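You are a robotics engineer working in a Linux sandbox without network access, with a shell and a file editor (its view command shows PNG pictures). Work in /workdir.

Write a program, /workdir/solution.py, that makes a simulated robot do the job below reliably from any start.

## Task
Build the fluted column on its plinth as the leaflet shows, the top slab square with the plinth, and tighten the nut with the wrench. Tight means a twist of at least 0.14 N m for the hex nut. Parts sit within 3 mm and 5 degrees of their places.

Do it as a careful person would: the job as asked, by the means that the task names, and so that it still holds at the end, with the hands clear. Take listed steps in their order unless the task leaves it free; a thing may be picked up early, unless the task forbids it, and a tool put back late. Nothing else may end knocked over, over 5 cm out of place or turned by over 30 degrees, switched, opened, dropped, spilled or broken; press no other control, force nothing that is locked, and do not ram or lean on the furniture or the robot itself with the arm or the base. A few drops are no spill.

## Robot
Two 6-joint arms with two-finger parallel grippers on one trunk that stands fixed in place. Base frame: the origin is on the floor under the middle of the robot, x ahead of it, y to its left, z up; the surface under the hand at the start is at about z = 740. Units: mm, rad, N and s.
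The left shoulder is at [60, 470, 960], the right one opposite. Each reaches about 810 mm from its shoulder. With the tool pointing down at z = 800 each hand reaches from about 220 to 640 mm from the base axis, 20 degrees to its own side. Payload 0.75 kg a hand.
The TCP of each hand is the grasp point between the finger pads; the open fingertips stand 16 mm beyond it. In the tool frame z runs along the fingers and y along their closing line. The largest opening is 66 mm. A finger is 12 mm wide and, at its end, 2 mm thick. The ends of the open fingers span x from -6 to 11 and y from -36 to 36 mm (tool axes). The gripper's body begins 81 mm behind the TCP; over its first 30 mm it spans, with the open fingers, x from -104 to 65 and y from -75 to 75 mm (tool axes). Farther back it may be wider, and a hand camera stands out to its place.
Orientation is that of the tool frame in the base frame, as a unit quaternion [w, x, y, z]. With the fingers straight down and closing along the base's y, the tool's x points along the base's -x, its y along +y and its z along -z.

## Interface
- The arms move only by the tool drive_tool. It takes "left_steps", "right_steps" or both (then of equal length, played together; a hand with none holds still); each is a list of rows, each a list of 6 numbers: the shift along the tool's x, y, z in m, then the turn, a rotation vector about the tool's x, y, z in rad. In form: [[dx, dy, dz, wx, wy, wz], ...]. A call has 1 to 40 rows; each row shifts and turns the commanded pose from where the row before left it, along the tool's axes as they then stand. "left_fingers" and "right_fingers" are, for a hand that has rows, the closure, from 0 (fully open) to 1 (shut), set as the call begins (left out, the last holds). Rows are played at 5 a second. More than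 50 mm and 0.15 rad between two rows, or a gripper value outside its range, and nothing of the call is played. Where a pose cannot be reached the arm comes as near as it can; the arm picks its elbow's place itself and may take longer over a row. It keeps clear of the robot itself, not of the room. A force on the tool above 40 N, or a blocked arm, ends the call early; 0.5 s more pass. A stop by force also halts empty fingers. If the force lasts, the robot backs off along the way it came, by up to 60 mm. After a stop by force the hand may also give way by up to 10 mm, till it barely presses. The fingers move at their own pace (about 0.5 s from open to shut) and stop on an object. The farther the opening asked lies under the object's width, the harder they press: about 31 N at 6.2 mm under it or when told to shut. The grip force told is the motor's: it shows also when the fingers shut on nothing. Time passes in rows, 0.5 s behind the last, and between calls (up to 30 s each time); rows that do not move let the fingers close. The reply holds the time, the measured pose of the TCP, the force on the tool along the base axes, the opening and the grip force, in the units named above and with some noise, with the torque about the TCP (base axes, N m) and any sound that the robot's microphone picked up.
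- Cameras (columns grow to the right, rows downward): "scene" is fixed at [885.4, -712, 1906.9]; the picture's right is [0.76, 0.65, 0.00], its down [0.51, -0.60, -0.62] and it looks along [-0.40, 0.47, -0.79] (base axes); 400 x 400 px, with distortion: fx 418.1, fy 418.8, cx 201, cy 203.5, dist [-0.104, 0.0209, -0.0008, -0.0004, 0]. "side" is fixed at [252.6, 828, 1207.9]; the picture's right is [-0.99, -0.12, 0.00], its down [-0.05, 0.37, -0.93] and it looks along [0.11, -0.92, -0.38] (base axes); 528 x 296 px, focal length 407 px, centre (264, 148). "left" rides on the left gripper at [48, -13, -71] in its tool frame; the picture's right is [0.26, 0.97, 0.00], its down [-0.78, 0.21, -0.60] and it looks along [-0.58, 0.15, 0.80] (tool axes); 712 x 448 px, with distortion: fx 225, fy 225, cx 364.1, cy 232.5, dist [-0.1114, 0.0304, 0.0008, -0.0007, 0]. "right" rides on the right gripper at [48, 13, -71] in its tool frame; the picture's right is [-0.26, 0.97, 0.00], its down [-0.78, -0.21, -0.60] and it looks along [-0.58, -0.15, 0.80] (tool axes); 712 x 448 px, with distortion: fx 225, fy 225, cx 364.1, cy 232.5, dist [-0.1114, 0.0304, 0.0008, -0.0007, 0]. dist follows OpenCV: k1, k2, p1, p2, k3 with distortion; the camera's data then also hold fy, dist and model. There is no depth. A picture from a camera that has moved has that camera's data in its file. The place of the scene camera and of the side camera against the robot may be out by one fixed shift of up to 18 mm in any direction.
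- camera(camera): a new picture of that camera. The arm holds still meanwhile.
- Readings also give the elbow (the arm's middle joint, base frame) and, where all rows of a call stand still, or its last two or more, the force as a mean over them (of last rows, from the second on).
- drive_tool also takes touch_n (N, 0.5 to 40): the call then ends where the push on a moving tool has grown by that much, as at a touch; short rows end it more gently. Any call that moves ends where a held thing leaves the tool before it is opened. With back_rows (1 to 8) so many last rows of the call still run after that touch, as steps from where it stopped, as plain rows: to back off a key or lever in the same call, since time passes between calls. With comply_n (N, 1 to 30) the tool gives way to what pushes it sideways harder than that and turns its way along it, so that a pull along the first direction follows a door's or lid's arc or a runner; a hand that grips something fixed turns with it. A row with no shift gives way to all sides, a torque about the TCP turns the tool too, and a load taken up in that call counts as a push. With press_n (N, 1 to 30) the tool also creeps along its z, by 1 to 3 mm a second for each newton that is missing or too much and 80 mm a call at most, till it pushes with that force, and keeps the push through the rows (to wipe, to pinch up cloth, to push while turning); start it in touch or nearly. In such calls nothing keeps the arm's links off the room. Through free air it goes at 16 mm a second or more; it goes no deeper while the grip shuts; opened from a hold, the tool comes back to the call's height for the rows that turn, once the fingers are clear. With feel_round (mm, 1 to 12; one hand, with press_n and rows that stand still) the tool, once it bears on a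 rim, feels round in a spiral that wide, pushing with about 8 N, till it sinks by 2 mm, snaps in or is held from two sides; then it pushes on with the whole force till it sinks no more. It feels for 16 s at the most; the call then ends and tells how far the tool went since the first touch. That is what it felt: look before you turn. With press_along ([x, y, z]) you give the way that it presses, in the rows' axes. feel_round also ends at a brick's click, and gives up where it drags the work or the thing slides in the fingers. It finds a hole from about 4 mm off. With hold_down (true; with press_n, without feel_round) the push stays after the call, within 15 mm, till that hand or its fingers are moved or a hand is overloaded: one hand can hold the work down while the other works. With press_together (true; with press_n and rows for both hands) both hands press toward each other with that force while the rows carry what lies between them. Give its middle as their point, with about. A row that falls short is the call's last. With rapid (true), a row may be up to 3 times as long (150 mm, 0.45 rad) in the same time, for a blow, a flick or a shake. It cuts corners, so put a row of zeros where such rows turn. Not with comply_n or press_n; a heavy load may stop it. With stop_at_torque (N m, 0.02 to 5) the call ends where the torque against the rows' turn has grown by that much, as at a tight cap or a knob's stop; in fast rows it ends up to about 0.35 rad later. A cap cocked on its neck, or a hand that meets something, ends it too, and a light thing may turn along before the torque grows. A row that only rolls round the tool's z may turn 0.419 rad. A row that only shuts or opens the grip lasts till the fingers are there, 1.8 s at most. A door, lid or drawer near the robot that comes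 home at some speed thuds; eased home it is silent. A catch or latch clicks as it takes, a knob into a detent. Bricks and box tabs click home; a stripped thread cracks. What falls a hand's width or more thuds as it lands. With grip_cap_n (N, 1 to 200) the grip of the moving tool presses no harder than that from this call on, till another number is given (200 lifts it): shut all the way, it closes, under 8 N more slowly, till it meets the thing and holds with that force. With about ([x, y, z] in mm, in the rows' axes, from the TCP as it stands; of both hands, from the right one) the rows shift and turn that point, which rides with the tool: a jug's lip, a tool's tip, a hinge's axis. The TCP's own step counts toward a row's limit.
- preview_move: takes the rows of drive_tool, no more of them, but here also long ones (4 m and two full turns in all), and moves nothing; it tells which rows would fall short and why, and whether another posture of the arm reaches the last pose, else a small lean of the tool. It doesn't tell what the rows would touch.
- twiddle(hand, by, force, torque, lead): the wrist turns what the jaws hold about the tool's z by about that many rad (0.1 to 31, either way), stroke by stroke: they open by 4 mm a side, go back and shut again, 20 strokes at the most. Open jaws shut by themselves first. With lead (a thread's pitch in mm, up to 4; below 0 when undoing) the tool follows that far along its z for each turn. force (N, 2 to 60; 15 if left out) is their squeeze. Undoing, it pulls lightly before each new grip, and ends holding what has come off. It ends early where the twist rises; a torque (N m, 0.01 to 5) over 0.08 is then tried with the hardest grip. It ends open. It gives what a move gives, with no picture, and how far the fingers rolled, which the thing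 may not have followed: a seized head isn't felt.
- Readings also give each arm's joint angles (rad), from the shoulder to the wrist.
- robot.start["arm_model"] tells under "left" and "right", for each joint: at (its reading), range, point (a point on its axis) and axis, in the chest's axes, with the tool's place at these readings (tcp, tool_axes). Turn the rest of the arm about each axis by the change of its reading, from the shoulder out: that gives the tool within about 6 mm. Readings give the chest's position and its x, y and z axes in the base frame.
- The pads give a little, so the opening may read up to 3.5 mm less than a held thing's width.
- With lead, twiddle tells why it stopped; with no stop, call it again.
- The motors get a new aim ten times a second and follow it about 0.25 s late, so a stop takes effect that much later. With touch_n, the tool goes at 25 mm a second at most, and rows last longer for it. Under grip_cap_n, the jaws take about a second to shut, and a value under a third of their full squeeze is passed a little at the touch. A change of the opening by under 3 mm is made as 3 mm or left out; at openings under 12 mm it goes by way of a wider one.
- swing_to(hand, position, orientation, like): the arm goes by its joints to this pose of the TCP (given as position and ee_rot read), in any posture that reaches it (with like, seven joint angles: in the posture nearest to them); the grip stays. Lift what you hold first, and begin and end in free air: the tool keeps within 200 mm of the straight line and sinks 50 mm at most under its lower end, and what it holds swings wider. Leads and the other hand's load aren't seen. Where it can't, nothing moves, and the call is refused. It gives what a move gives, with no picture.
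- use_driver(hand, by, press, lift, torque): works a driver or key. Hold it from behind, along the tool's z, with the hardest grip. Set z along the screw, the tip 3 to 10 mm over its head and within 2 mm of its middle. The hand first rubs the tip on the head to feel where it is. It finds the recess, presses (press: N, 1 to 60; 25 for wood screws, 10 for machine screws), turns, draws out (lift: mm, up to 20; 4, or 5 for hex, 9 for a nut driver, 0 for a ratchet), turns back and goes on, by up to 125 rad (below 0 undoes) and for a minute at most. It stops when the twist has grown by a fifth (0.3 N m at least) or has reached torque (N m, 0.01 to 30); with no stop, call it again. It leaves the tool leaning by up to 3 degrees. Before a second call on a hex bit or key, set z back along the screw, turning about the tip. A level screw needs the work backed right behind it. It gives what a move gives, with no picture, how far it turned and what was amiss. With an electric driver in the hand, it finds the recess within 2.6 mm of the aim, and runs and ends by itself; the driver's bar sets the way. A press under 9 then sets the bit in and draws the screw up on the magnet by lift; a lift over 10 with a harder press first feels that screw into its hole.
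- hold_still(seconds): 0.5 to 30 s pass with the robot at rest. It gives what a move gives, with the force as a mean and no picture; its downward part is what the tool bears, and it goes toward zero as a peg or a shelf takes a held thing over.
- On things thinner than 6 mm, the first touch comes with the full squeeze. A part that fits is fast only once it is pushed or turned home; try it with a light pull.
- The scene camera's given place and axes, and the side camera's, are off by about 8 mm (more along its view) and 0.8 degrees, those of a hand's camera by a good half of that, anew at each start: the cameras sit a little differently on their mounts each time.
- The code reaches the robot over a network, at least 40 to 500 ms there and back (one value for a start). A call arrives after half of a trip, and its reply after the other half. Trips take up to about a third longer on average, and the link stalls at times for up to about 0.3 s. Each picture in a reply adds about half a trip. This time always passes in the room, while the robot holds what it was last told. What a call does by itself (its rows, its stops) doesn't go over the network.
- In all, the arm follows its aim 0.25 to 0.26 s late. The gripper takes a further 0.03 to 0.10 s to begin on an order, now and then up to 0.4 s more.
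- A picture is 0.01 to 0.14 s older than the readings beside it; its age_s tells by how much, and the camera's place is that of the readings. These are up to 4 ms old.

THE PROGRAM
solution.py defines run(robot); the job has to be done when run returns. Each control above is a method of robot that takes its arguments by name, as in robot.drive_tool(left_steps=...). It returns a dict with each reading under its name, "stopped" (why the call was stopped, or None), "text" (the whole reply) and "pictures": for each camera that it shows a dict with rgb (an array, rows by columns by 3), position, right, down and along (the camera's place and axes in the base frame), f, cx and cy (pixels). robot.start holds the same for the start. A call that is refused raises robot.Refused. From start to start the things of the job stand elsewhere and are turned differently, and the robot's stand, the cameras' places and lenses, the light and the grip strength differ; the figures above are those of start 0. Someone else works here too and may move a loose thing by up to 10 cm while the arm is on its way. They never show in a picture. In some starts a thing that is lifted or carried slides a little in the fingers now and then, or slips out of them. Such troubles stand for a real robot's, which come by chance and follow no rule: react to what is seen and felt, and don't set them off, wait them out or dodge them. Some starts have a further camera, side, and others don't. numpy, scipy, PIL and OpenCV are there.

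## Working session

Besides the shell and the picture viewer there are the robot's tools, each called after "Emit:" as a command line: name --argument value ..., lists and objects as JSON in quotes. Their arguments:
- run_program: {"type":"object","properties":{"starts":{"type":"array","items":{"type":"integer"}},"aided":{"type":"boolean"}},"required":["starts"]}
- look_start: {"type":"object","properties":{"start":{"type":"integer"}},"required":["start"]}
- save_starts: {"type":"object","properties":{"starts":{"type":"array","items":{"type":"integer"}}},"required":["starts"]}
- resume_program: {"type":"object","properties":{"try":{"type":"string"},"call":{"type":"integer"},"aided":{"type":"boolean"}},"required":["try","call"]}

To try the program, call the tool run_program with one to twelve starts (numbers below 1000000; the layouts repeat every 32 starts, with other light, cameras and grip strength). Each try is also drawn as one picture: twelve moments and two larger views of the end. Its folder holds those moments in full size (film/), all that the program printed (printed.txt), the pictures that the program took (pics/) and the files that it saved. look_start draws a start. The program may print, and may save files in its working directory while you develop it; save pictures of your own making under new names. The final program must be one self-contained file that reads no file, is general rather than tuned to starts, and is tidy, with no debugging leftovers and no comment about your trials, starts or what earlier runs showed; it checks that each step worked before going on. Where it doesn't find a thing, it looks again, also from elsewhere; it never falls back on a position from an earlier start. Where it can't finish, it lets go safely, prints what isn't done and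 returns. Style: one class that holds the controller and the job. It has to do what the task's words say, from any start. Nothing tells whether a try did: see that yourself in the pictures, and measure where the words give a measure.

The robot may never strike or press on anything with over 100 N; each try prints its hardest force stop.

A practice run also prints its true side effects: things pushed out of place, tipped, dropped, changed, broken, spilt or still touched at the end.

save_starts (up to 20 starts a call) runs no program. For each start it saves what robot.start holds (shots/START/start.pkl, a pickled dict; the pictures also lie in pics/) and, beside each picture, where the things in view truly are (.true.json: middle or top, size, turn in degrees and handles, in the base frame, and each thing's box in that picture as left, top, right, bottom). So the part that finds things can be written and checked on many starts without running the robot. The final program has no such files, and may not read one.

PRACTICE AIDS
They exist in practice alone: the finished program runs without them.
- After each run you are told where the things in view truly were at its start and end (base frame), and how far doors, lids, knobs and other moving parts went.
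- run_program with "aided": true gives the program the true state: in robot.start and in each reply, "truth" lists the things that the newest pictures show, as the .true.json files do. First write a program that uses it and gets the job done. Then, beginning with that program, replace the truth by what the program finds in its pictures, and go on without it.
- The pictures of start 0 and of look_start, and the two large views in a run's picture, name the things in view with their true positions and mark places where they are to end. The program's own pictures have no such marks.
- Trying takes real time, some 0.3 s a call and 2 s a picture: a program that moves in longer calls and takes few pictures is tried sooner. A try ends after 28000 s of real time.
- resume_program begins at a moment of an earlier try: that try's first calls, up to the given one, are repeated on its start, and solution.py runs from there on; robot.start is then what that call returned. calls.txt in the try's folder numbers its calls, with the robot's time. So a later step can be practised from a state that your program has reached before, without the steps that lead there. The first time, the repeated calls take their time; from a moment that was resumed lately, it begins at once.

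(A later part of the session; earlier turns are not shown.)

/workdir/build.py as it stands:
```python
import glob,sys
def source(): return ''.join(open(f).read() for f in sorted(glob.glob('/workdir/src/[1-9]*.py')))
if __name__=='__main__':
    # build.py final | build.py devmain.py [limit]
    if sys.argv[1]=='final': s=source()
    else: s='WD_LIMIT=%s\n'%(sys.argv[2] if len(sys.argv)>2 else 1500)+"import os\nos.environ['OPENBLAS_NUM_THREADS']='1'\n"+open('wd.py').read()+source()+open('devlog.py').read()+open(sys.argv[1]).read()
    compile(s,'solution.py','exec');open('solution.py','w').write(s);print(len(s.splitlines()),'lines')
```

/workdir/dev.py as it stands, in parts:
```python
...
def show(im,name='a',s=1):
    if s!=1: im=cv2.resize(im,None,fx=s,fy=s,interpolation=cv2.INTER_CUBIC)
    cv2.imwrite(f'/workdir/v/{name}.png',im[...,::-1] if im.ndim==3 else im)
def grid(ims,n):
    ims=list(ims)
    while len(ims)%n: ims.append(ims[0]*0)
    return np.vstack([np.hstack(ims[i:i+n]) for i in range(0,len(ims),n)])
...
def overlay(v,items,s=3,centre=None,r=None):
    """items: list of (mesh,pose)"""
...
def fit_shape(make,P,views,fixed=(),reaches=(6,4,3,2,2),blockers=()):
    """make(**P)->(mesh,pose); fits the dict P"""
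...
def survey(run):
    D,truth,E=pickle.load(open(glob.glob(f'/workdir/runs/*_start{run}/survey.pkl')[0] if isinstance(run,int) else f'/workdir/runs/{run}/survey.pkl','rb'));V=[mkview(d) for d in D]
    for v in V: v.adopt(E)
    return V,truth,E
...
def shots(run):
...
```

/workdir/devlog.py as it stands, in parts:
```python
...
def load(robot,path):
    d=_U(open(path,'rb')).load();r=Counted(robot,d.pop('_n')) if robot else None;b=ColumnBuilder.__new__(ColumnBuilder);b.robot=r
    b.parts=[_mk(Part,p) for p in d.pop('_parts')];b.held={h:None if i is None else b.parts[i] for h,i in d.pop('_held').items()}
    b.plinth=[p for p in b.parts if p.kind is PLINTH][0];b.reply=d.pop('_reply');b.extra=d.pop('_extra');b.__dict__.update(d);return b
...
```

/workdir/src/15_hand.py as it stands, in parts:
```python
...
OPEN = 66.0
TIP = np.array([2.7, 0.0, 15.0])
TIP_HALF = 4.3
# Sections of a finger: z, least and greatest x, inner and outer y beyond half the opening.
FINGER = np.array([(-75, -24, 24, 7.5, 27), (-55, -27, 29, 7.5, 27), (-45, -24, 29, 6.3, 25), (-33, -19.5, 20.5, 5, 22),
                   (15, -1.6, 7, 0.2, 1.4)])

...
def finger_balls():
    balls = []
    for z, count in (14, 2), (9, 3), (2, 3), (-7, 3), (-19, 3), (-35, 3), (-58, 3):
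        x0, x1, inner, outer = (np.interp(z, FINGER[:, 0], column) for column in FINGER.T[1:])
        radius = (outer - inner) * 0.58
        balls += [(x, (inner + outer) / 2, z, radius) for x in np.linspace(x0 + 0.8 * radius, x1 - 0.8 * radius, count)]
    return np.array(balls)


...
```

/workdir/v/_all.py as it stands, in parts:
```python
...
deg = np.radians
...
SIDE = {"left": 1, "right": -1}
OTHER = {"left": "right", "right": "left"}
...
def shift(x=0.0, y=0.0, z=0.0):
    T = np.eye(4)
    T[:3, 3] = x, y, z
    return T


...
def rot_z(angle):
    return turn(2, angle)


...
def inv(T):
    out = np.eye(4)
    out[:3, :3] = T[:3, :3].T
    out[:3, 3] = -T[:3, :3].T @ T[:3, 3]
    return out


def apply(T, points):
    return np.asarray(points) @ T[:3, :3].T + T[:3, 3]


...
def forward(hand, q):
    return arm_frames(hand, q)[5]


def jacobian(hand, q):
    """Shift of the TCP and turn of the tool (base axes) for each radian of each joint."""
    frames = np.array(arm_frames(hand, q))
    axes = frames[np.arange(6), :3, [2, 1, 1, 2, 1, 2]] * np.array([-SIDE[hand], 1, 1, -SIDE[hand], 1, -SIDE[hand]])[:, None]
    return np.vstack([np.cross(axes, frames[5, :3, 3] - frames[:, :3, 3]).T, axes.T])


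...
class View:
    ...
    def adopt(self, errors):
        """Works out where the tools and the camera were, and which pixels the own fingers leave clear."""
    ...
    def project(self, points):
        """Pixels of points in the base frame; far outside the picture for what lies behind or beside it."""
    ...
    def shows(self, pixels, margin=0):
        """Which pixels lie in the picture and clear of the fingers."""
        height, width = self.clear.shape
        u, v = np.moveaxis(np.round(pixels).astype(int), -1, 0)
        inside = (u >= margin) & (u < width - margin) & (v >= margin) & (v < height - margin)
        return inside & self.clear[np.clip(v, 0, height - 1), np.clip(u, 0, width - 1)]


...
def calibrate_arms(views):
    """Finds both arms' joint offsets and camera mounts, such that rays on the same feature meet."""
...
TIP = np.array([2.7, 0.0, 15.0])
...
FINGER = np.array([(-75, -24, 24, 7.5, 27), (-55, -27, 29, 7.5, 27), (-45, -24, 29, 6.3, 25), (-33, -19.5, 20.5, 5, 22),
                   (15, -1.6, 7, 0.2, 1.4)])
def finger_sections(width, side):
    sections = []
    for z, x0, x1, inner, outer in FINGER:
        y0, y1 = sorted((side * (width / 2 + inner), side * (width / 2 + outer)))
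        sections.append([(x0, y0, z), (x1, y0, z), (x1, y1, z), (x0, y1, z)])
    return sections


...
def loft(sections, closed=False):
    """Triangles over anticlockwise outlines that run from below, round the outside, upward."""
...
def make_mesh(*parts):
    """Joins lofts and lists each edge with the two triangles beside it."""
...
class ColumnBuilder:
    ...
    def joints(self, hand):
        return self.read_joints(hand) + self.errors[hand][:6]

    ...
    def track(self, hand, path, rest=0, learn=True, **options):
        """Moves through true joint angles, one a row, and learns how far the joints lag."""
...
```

```bash
cd /workdir; cat > t36.py <<'E'
from dev import *
R=[]
def model(q,up):
    lever = 0.42 * np.sin(q[1] + 0.196) + 0.3 * np.sin(q[1] + q[2]);f=np.sin(q[1]+q[2])
    return np.where(up,[-.2,1.37*lever-.48,.48*f-.44,-.21,-.16,-.22],[.12,4.83*lever-.13,.86*f,.27,.26,.14])
X=[];Y=[];K=[]
for n in (52,38,0,45,4,63):
    for r in pickle.load(open(f'runs/011_start{n}/track.pkl','rb')):
        if r['ok'] and len(r['commands'])>3 and r['rest']:
            C=np.vstack([r['c0'],r['commands']]);D=np.diff(C,axis=0)
            if (np.abs(D[-2:]).min()==0) or (np.abs(np.degrees(r['q']-r['q0']))<1).any(): continue
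            res=np.degrees(r['q']-C[-1])-model(r['q'],D[-1]>0);J=jacobian(r['hand'],r['q']);x=J@deg(res)
            a=-SIDE[r['hand']]*r['q'][0];Rm=rot_z(a)[:3,:3];X.append(res);Y.append(np.r_[x[:3]@Rm,np.degrees(x[3:]@Rm)]);K.append((n,r['n'],r['q'][2]))
X=np.array(X);Y=np.array(Y);K=np.array(K);ok=np.abs(X).max(1)<1.5;X=X[ok];Y=Y[ok];K=K[ok];print(len(X),X.std(0));print(np.corrcoef(X.T));print('radial lateral vertical',Y.mean(0),Y.std(0))
for lo,hi in((0,.7),(.7,1),(1,3)): m=(K[:,2]>lo)&(K[:,2]<hi);print(lo,m.sum(),X[m].std(0),Y[m].std(0))
m=(K[:,0]==38)&(K[:,1]>55)&(K[:,1]<150)
print(np.c_[K[m,1],X[m],Y[m,:3]][::2]);print(np.c_[K[m,1],X[m],Y[m,:3]][1::2])
E
python3 t36.py
```

```text
88 [0.13 0.25 0.43 0.27 0.31 0.26]
[[ 1.    0.05  0.16 -0.35 -0.04  0.22]
 [ 0.05  1.   -0.83 -0.03  0.75 -0.13]
 [ 0.16 -0.83  1.    0.1  -0.86  0.16]
 [-0.35 -0.03  0.1   1.   -0.1  -0.57]
 [-0.04  0.75 -0.86 -0.1   1.   -0.04]
 [ 0.22 -0.13  0.16 -0.57 -0.04  1.  ]]
radial lateral vertical [-0.05 -0.45  0.01  0.01 -0.04 -0.03] [0.67 1.35 1.59 0.2  0.23 0.23]
0 15 [0.09 0.27 0.56 0.2  0.34 0.17] [0.47 0.68 1.59 0.17 0.17 0.17]
0.7 23 [0.16 0.34 0.56 0.21 0.37 0.23] [0.77 2.08 2.1  0.21 0.27 0.21]
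1 50 [0.12 0.16 0.25 0.3  0.25 0.3 ] [0.64 0.95 1.18 0.19 0.21 0.25]
[[ 57.     0.06   0.06  -0.18  -0.41  -0.03   0.29   0.55  -0.33   0.2 ]
 [ 64.    -0.08  -0.15   0.3    0.14  -0.25  -0.39  -0.21  -0.83   0.09]
 [ 71.     0.06   0.    -0.22  -0.38   0.28   0.36  -0.16   0.01   0.69]
 [ 77.     0.07   0.05  -0.21  -0.33   0.1   -0.01   0.34   0.09   0.41]
 [ 84.    -0.02   0.04   0.02   0.21  -0.18  -0.44   0.49   0.07  -0.06]
 [ 90.    -0.04   0.06  -0.06   0.28  -0.03  -0.11   0.37   0.15  -0.01]
 [ 95.    -0.01  -0.07   0.01   0.26  -0.1   -0.32   0.27   0.39   1.11]
 [100.     0.05  -0.37   0.61   0.04  -0.59  -0.12  -0.63   0.18   0.91]
 [105.    -0.01  -0.19   0.39   0.26  -0.45  -0.22  -0.1    0.08   0.4 ]
 [111.    -0.06  -0.13   0.16   0.25   0.05  -0.09  -0.66  -0.01   0.4 ]
 [118.     0.02  -0.18   0.19   0.07  -0.14   0.11  -0.35   0.31   0.93]
 [126.    -0.02  -0.1   -0.02   0.1    0.05  -0.17  -0.07  -0.02   1.13]
 [131.    -0.02  -0.14   0.32   0.31  -0.3   -0.48  -0.33   0.27  -0.05]
 [139.    -0.06  -0.17   0.13   0.02  -0.01   0.05  -0.42  -0.57   0.96]
 [145.     0.03   0.12  -0.18  -0.11   0.13   0.05   0.27   0.12  -0.35]]
[[ 62.    -0.16  -0.05  -0.12  -0.05  -0.04  -0.1    0.29  -1.8    1.49]
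 [ 69.     0.02  -0.1    0.04  -0.35  -0.1    0.45   0.29  -0.5    1.57]
 [ 75.    -0.19  -0.05   0.01   0.25  -0.13  -0.12   0.04  -1.37   0.28]
 [ 82.    -0.16   0.09  -0.17   0.12  -0.08  -0.12   0.49  -1.4    0.03]
 [ 88.    -0.02  -0.17   0.24   0.02  -0.34   0.26   0.38   0.11   0.66]
 [ 93.    -0.03   0.44  -0.42   0.11   0.24  -0.28   0.36  -0.24  -2.55]
 [ 98.    -0.02   0.25  -0.22   0.05   0.12   0.01   0.19  -0.16  -1.52]
 [103.     0.07   0.03  -0.28   0.05   0.1   -0.16   0.58   0.78   1.29]
 [109.     0.03   0.15  -0.42   0.29   0.26  -0.11   0.31   0.89   0.21]
 [116.    -0.03  -0.22   0.52  -0.28  -0.46   0.44   0.03  -0.76   0.03]
 [124.     0.01  -0.59   0.3   -0.41  -0.38   0.05   0.43  -0.75   5.77]
 [129.    -0.04  -0.19   0.8    0.12  -0.56   0.37  -0.46   0.28  -2.72]
 [137.    -0.05  -0.59   0.8   -0.05  -0.58   0.28  -0.23  -0.33   2.08]
 [143.    -0.11   0.05  -0.01   0.26   0.12  -0.12  -0.57  -0.55  -1.11]]
```

```bash
cd /workdir; cat > t37.py <<'E'
from dev import *
V,truth,E=survey(52);C=shots('011_start52')+shots('010_start52')
def cal(W):
    t=time.time();e,n=calibrate_arms(W);print(len(W),'views',n,'%.0fs'%(time.time()-t));return e
Eref=cal(V+C)
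def cmp(e):
    A=np.array([forward(v.hand,v.joints[v.hand]+e[v.hand][:6])[:3,3] for v in C]);B=np.array([forward(v.hand,v.joints[v.hand]+Eref[v.hand][:6])[:3,3] for v in C]);D=A-B
    h=np.array([v.hand=='left' for v in C]);print('  L',D[h].mean(0),D[h].std(0),'R',D[~h].mean(0),D[~h].std(0),'mount',(e['left']-Eref['left'])[6:9],(e['right']-Eref['right'])[6:9])
cmp(E)
L=[v for v in C if v.hand=='left'];R=[v for v in C if v.hand=='right'];print(len(L),len(R))
rng=np.random.default_rng(0)
for k in (3,5,5):
    cmp(cal(V+[L[i] for i in rng.choice(len(L),k,replace=False)]+[R[i] for i in rng.choice(len(R),k,replace=False)]))
pickle.dump(Eref,open('E52.pkl','wb'));print({h:Eref[h]*np.r_[[57.3]*6,1,1,1,57.3,57.3,57.3] for h in SIDE})
ims=[]
for e in (E,Eref):
  for v in (L[0],R[1],L[-1]):
    v.adopt(e);m=make_mesh(*[loft(finger_sections(v.widths[v.hand],s)) for s in(-1,1)]);v.clear[:]=True
    ims.append(overlay(v,[(m,v.tools[v.hand])],4,apply(v.tools[v.hand],TIP),60))
show(grid(ims,3))
E
python3 t37.py
```

```text
70 views 18579 16s
  L [ 0.81 -0.62 -2.24] [0.27 0.23 0.4 ] R [-0.52  1.21 -2.  ] [0.28 0.22 0.25] mount [ 0.26 -0.38  1.98] [1.22 0.92 0.59]
20 30
26 views 2272 4s
  L [ 0.12 -0.69 -0.08] [0.25 0.11 0.12] R [ 0.77 -0.31 -1.35] [0.13 0.14 0.17] mount [ 0.09 -0.33  1.1 ] [ 1.16  1.2  -0.27]
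30 views 3012 4s
  L [ 0.05 -0.22 -0.66] [0.1  0.09 0.1 ] R [ 1.   -0.59 -1.93] [0.23 0.23 0.21] mount [-0.37 -1.11  0.54] [ 0.82  0.95 -0.5 ]
30 views 2975 5s
  L [ 0.71 -0.33 -1.09] [0.17 0.17 0.24] R [ 1.3  -0.26 -1.68] [0.16 0.24 0.22] mount [-0.07 -0.66  1.02] [ 1.35  0.94 -0.44]
{'left': array([ 0.5 ,  0.09, -0.24, -0.67, -0.96, -0.31,  1.78,  0.5 , -4.01,  0.31,  0.07,  0.04]), 'right': array([-2.51, -0.36,  0.17,  5.74,  0.2 , -3.1 , -1.59,  2.81, -8.14, -0.28,  0.15,  0.05])}
```

View /workdir/v/a.png

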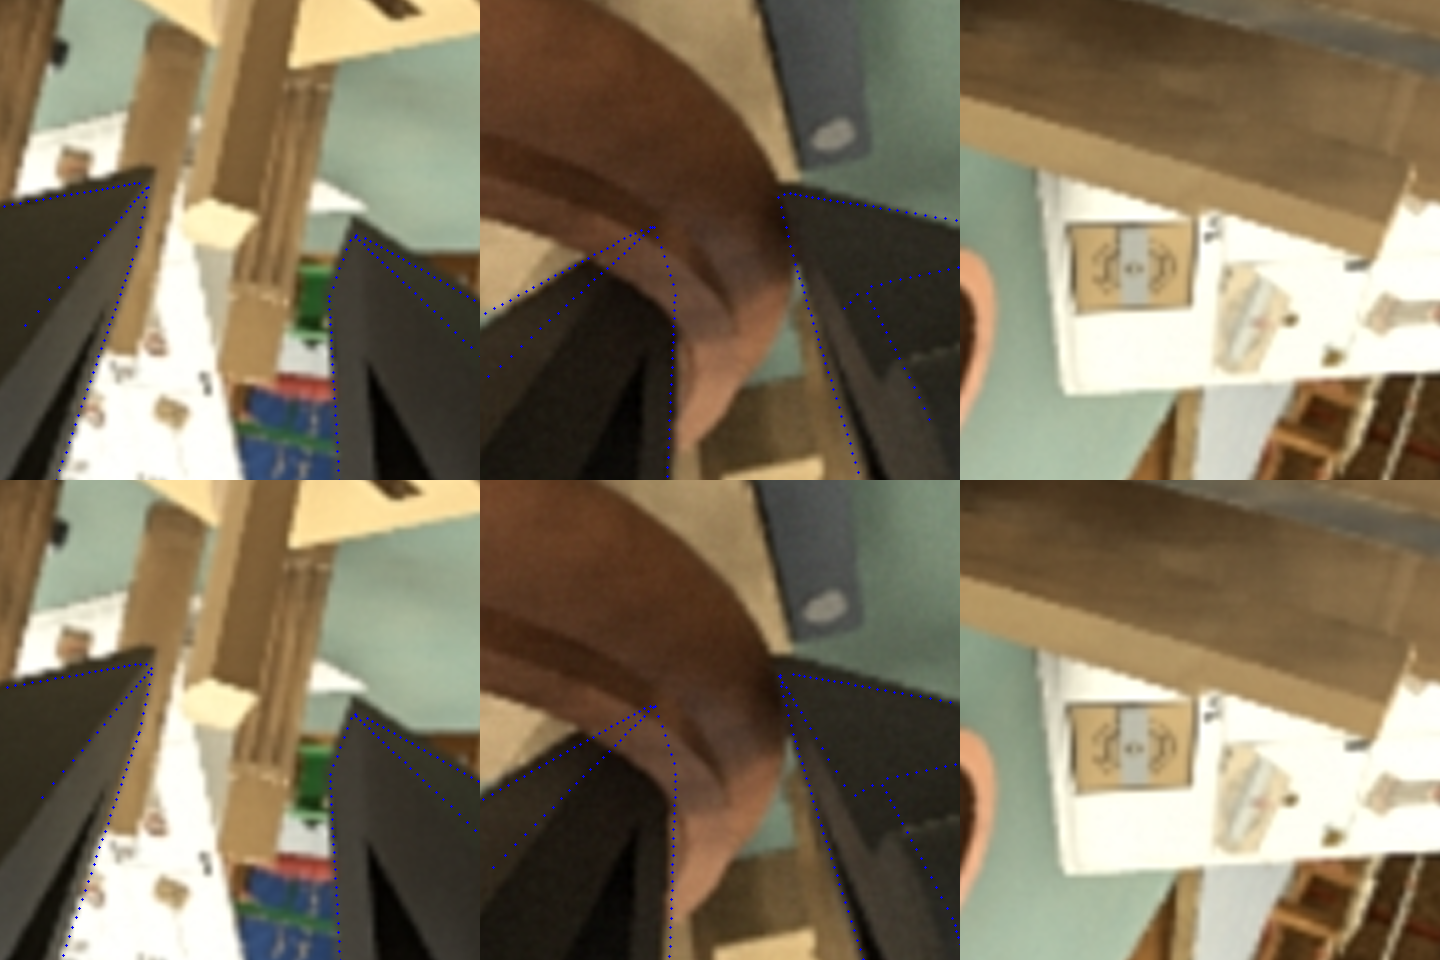

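```bash
cd /workdir; cat > t38.py <<'E'
from dev import *
Eref=pickle.load(open('E52.pkl','rb'));C=shots('011_start52')+shots('010_start52')
W=[]
for v in C:
    v.adopt(Eref)
    for h in SIDE:
        T=v.tools[h];u=v.project(apply(T,TIP));d=np.linalg.norm(apply(T,TIP)-v.eye)
        if h!=v.hand and d<260 and v.shows(u,30): W.append((v,h));print(v.n,v.hand,d.round(),v.widths[h],apply(inv(T),v.eye).round())
def mesh(w,x0=-1.6,x1=7,z=15):
    global FINGER
    import dev;F=dev.FINGER.copy();dev.FINGER[-1,:3]=z,x0,x1;m=make_mesh(*[loft(finger_sections(w,s)) for s in(-1,1)]);dev.FINGER[:]=F;return m
ims=[overlay(v,[(mesh(v.widths[h]),v.tools[h])],6,apply(v.tools[h],TIP),30) for v,h in W[:8]]
ims+=[cv2.resize(v.rgb[int(u[1])-30:int(u[1])+30,int(u[0])-30:int(u[0])+30],None,fx=6,fy=6,interpolation=cv2.INTER_CUBIC) for v,h in W[:4] for u in [v.project(apply(v.tools[h],TIP))]]
show(grid(ims,4))
E
python3 t38.py
```

```text
57 left 182.0 8.7 [  4. 174. -41.]
61 left 200.0 8.7 [-57. 189.  36.]
95 left 177.0 8.7 [-65. 149.  81.]
99 left 201.0 8.7 [101. 170. -28.]
125 left 203.0 8.7 [-146.   63.  137.]
128 left 172.0 8.7 [-86. 146.  -4.]
166 left 210.0 8.7 [ 42. 205. -14.]
169 left 228.0 8.7 [ 58. 221.  25.]
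```

View /workdir/v/a.png

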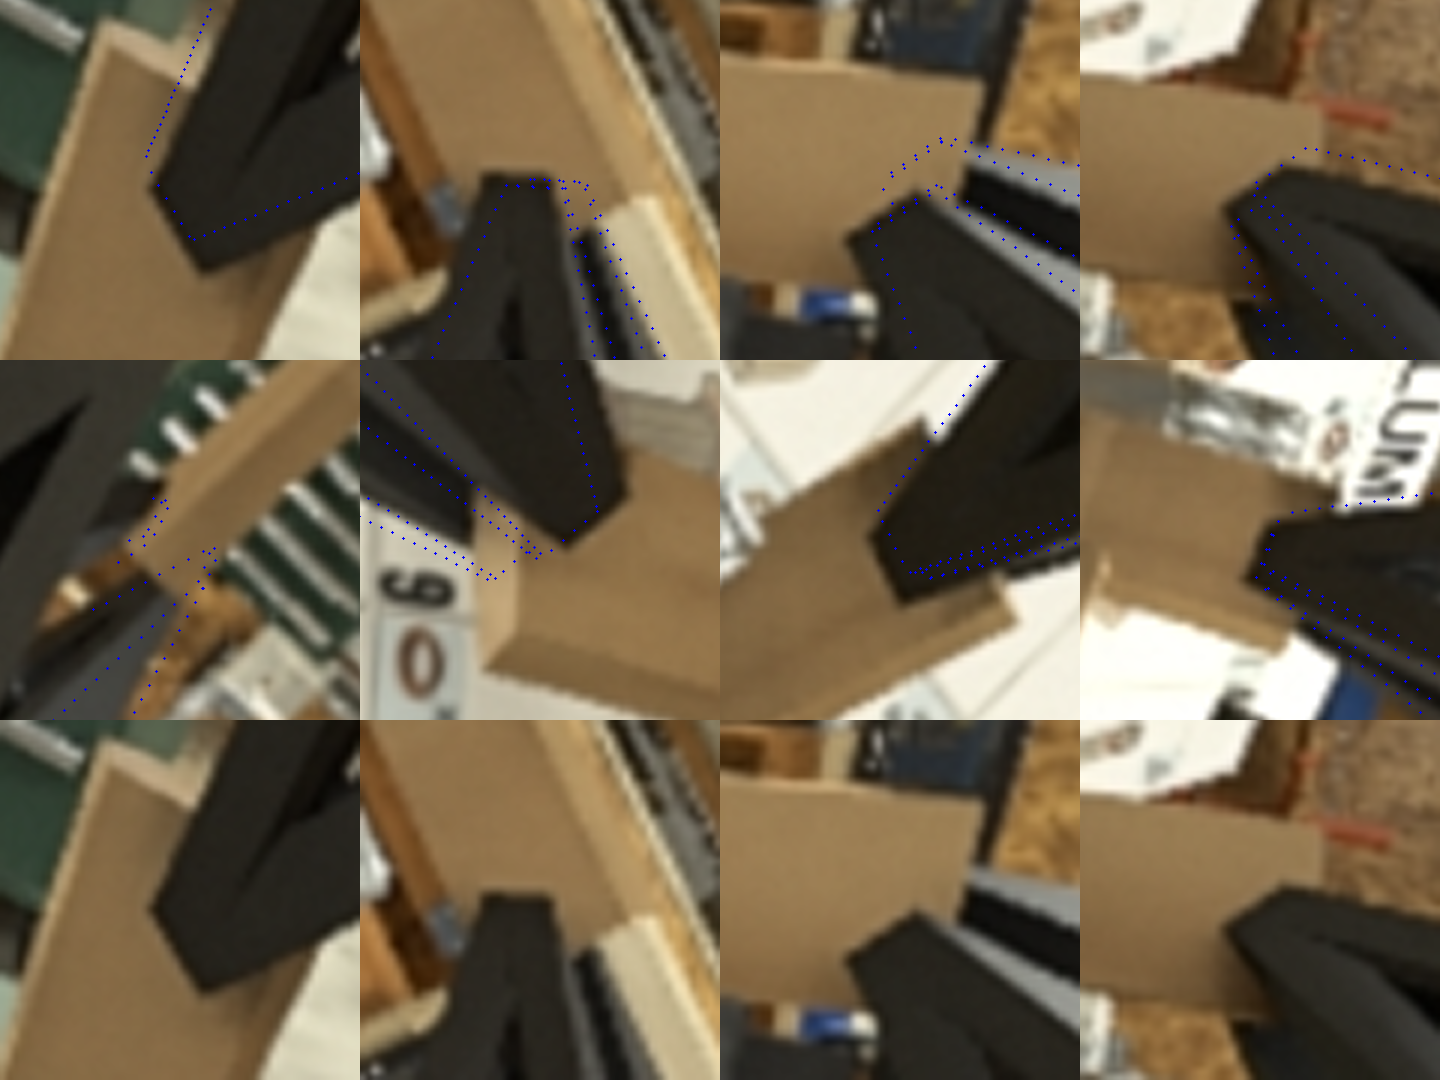

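```bash
cd /workdir; cat > t39.py <<'E'
from dev import *
Eref=pickle.load(open('E52.pkl','rb'));C=shots('011_start52')+shots('010_start52')
def fing(w,x0,x1,z,y=0,xa=-12,xb=14,s=(-1,1)):
    P=[]
    for side in s:
        S=[]
        for zz,a,b,i,o in((-12,xa,xb,2.9,12.5),(z,x0,x1,.2,1.4)):
            y0,y1=sorted((y+side*(w/2+i),y+side*(w/2+o)));S.append([(a,y0,zz),(b,y0,zz),(b,y1,zz),(a,y1,zz)])
        P.append(loft(S))
    return make_mesh(*P)
for v in C:
    v.adopt(Eref);h=OTHER[v.hand];T=v.tools[h];u=v.project(apply(T,TIP));d=np.linalg.norm(apply(T,TIP)-v.eye)
    if d<260 and v.shows(u,30):
        e=apply(inv(T),v.eye);v.tools[h]=shift(0,0,3000);print(v.n,e.round(),np.degrees(v.joints[h]).round(),end=' ')
        fit_shape(lambda **k:(fing(v.widths[h],s=(np.sign(e[1]),),**k),T),dict(x0=-4,x1=6.5,z=15.5,xa=-14,xb=13),[v],reaches=(8,6,4,3,2,2))
for h in SIDE:
  for lo,hi in((0,14),(14,28),(28,70)):
    W=[v for v in C if v.hand==h and lo<v.widths[h]<hi][:5]
    if not W: continue
    v=W[0];v.clear[:]=True;print(h,v.widths[h],end=' ')
    fit_shape(lambda **k:(fing(v.widths[h],**k),v.tools[h]),dict(x0=-3,x1=6.5,z=15.5,y=0,xa=-14,xb=13),[v],fixed=('z',),reaches=(8,6,4,3,2,2))
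E
python3 t39.py
```

```text
57 [  4. 174. -41.] [ 47.  17.  91. -30.  53.  60.] score 0.46 x0=-3.12(0.7) x1=10.33(0.4) z=15.92(0.4) xa=-14.03(1.5) xb=15.99(0.3)
61 [-57. 189.  36.] [ 47.  17.  90. -30.  53.  60.] score 0.46 x0=-4.79(0.8) x1=9.75(0.9) z=16.56(0.4) xa=-13.46(0.6) xb=16.39(0.9)
95 [-65. 149.  81.] [ 59.  31.  72. -44.  59.  76.] score 0.45 x0=-1.78(0.5) x1=9.63(0.6) z=15.98(0.4) xa=-16.02(0.5) xb=15.99(0.6)
99 [101. 170. -28.] [ 59.  30.  72. -44.  59.  76.] score 0.25 x0=-4.38(1.1) x1=10.34(0.7) z=14.86(0.5) xa=-13.61(1.0) xb=11.91(0.6)
125 [-146.   63.  137.] [ 28.  34.  66.  32.  65. -72.] score 0.21 x0=-5.40(1.5) x1=6.70(1.6) z=14.53(1.2) xa=-14.09(2.0) xb=13.00(2.0)
128 [-86. 146.  -4.] [ 28.  34.  66.  32.  65. -72.] score 0.46 x0=-3.26(0.5) x1=11.18(0.6) z=15.83(0.3) xa=-16.52(0.3) xb=17.53(0.5)
166 [ 42. 205. -14.] [38. 44. 40. -6. 96. -6.] score 0.45 x0=-4.47(0.9) x1=10.11(0.4) z=17.08(0.5) xa=-15.41(0.7) xb=15.41(0.4)
169 [ 58. 221.  25.] [38. 44. 40. -6. 96. -6.] score 0.47 x0=-4.51(1.2) x1=9.91(0.6) z=16.39(0.7) xa=-13.71(1.1) xb=15.96(0.6)
left 8.7 score 0.37 x0=-0.61(1.1) x1=8.58(0.3) y=-0.31(0.1) xa=-13.31(0.4) xb=14.58(0.2)
left 22.3 score 0.42 x0=-1.74(0.7) x1=8.60(0.2) y=-0.29(0.1) xa=-12.57(0.3) xb=14.75(0.2)
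left 41.6 score 0.39 x0=-2.11(0.6) x1=8.60(0.2) y=-0.17(0.1) xa=-11.75(0.3) xb=14.67(0.2)
right 8.7 score 0.37 x0=-0.73(1.1) x1=8.97(0.2) y=-0.41(0.1) xa=-12.13(0.3) xb=15.16(0.2)
right 14.3 score 0.31 x0=-0.58(1.1) x1=9.07(0.3) y=-0.31(0.1) xa=-11.77(0.3) xb=15.42(0.2)
right 29.0 score 0.45 x0=-1.21(0.7) x1=9.13(0.2) y=-0.42(0.1) xa=-11.14(0.3) xb=15.20(0.2)
```

```bash
cd /workdir; python3 - <<'E'
p='src/15_hand.py';s=open(p).read()
s=s.replace("TIP = np.array([2.7, 0.0, 15.0])\nTIP_HALF = 4.3","TIP = np.array([3.3, 0.0, 16.0])\nTIP_HALF = 5.8")
s=s.replace("(15, -1.6, 7, 0.2, 1.4)])","(16, -2.5, 9.1, 0.2, 1.6)])").replace("(-33, -19.5, 20.5, 5, 22)","(-33, -20.5, 21, 5, 22)")
s=s.replace("for z, count in (14, 2), (9, 3),","for z, count in (15, 3), (10, 3),")
open(p,'w').write(s)
E
cat > t40.py <<'E'
from dev import *
for n in (45,0,52):
    for r in pickle.load(open(f'runs/011_start{n}/track.pkl','rb')):
        if 11<r['n']<21 or (n==0 and r['n']>40): print(n,r['n'],len(r['commands']),'w',r['w'],'F',r['F'],'z',apply(forward(r['hand'],r['q']),TIP).round(1))
V=shots('011_start0');ims=[cv2.resize(v.rgb[20:420,100:620],None,fx=1.2,fy=1.2) for v in V];print([(v.n,v.hand) for v in V]);show(grid(ims,2))
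E
python3 t40.py
```

```text
45 12 1 w 29.0 F [2.1, 0.1, -4.3] z [ 296.5 -211.8  761.1]
45 13 1 w 29.0 F [2.7, 2.1, -4.1] z [ 296.7 -211.6  761.3]
45 14 1 w 29.0 F [3.9, 1.5, -4.3] z [ 298.6 -211.1  762.3]
45 15 5 w 29.0 F [-0.1, -0.7, 2.9] z [ 293.8 -204.2  748.4]
45 16 1 w 29.0 F [1.6, 0.3, 1.9] z [ 293.  -202.9  748.2]
45 17 0 w 14.4 F [2.2, 0.0, 4.2] z [ 292.8 -202.7  748. ]
45 18 5 w 0.0 F [1.8, 1.9, 0.7] z [ 292.1 -204.5  771.6]
0 12 5 w 28.9 F [-3.2, -3.4, 3.1] z [ 346.6 -157.1  744. ]
0 13 1 w 28.9 F [1.2, 0.8, -2.5] z [ 347.4 -155.2  744.4]
0 14 1 w 28.9 F [3.3, 1.8, -4.2] z [ 348.3 -157.8  743.3]
0 15 1 w 28.9 F [-1.9, -1.8, -2.9] z [ 346.5 -156.4  744.3]
0 16 1 w 28.9 F [2.9, 2.4, -3.9] z [ 346.5 -155.4  745. ]
0 17 1 w 28.9 F [-1.6, -0.3, -4.0] z [ 347.3 -158.6  744.8]
0 18 1 w 28.9 F [1.5, 0.4, -3.7] z [ 347.7 -155.9  746.4]
0 19 0 w 12.6 F [3.5, 2.0, 0.5] z [ 348.3 -154.5  747.8]
0 20 5 w 12.6 F [5.6, 4.2, -6.2] z [ 347.8 -155.1  770.2]
0 41 1 w 12.2 F [1.1, -6.0, 10.0] z [440.7 -50.5 783.4]
0 42 2 w 12.2 F [4.3, -1.6, 9.5] z [442.9 -50.4 782.9]
0 43 1 w 12.2 F [2.9, -4.9, 14.6] z [443.1 -50.2 782.5]
0 44 1 w 12.2 F [2.4, -11.5, 16.2] z [442.6 -50.6 782.1]
0 45 0 w 18.9 F [1.8, -8.7, 11.1] z [440.2 -50.1 779.4]
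0 46 7 w 19.2 F [7.0, 7.3, -4.6] z [410.4 -47.6 812.7]
52 12 1 w 29.0 F [2.8, 6.1, -4.3] z [ 331.6 -226.6  763.9]
52 13 1 w 29.0 F [1.9, 3.3, -4.3] z [ 330.6 -224.3  765.6]
52 14 5 w 29.0 F [0.4, 1.8, 3.4] z [ 337.  -229.8  751.4]
52 15 1 w 29.0 F [-1.3, 0.6, 2.3] z [ 337.8 -231.2  750.9]
52 16 1 w 29.0 F [3.4, 3.8, -4.9] z [ 338.2 -229.9  751.5]
52 17 0 w 14.3 F [2.1, 3.1, -0.1] z [ 338.1 -229.6  751.8]
52 18 5 w 14.3 F [3.3, 5.4, -5.6] z [ 337.9 -229.6  777.2]
52 20 25 w 14.3 F [-7.4, -4.9, -3.3] z [ 410.1 -114.   962.1]
[(10, 'right'), (24, 'right'), (27, 'left'), (30, 'left'), (47, 'right')]
```

View /workdir/v/a.png

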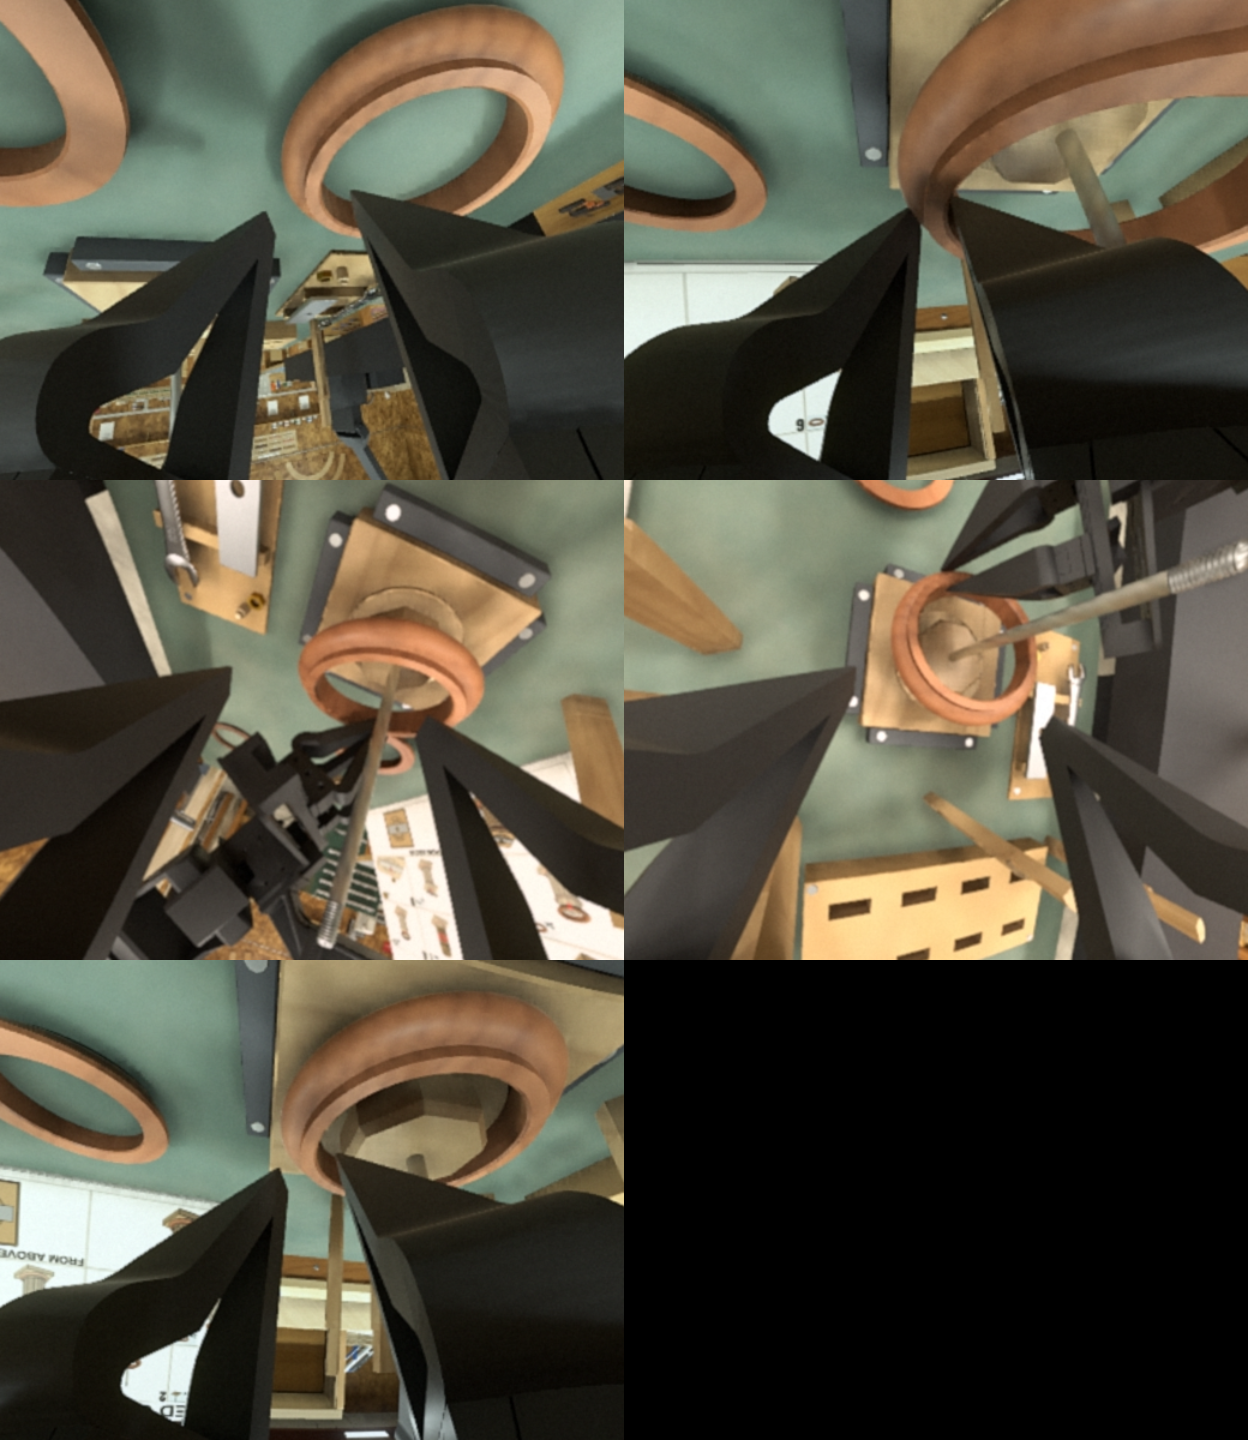

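```bash
cd /workdir && ls && wc -l src/*.py
```

```text
E52.pkl
build.py
dev.py
devlog.py
errfit.py
lib0.py
mock.py
o1.txt
o2.txt
pics
plan1.pkl
plan1.py
runs
sfm.py
shots
solution.py
src
start0
t1.py
t10.py
t11.py
t12.py
t13.py
t14.py
t15.py
t16.py
t17.py
t18.py
t19.py
t2.py
t20.py
t21.py
t22.py
t23.py
t24.py
t25.py
t26.py
t27.py
t28.py
t29.py
t3.py
t30.py
t31.py
t32.py
t33.py
t34.py
t35.py
t36.py
t37.py
t38.py
t39.py
t4.py
t40.py
t5.py
t6.py
t7.py
t8.py
t9.py
up.py
v
views6.pkl
wd.py
x10.py
x7.py
x8.py
x9.py
  296 src/10_geom.py
   39 src/15_hand.py
  202 src/20_plan.py
  192 src/25_mesh.py
  108 src/30_parts.py
  325 src/50_ctrl.py
  201 src/60_carry.py
   61 src/70_job.py
 1424 total
```

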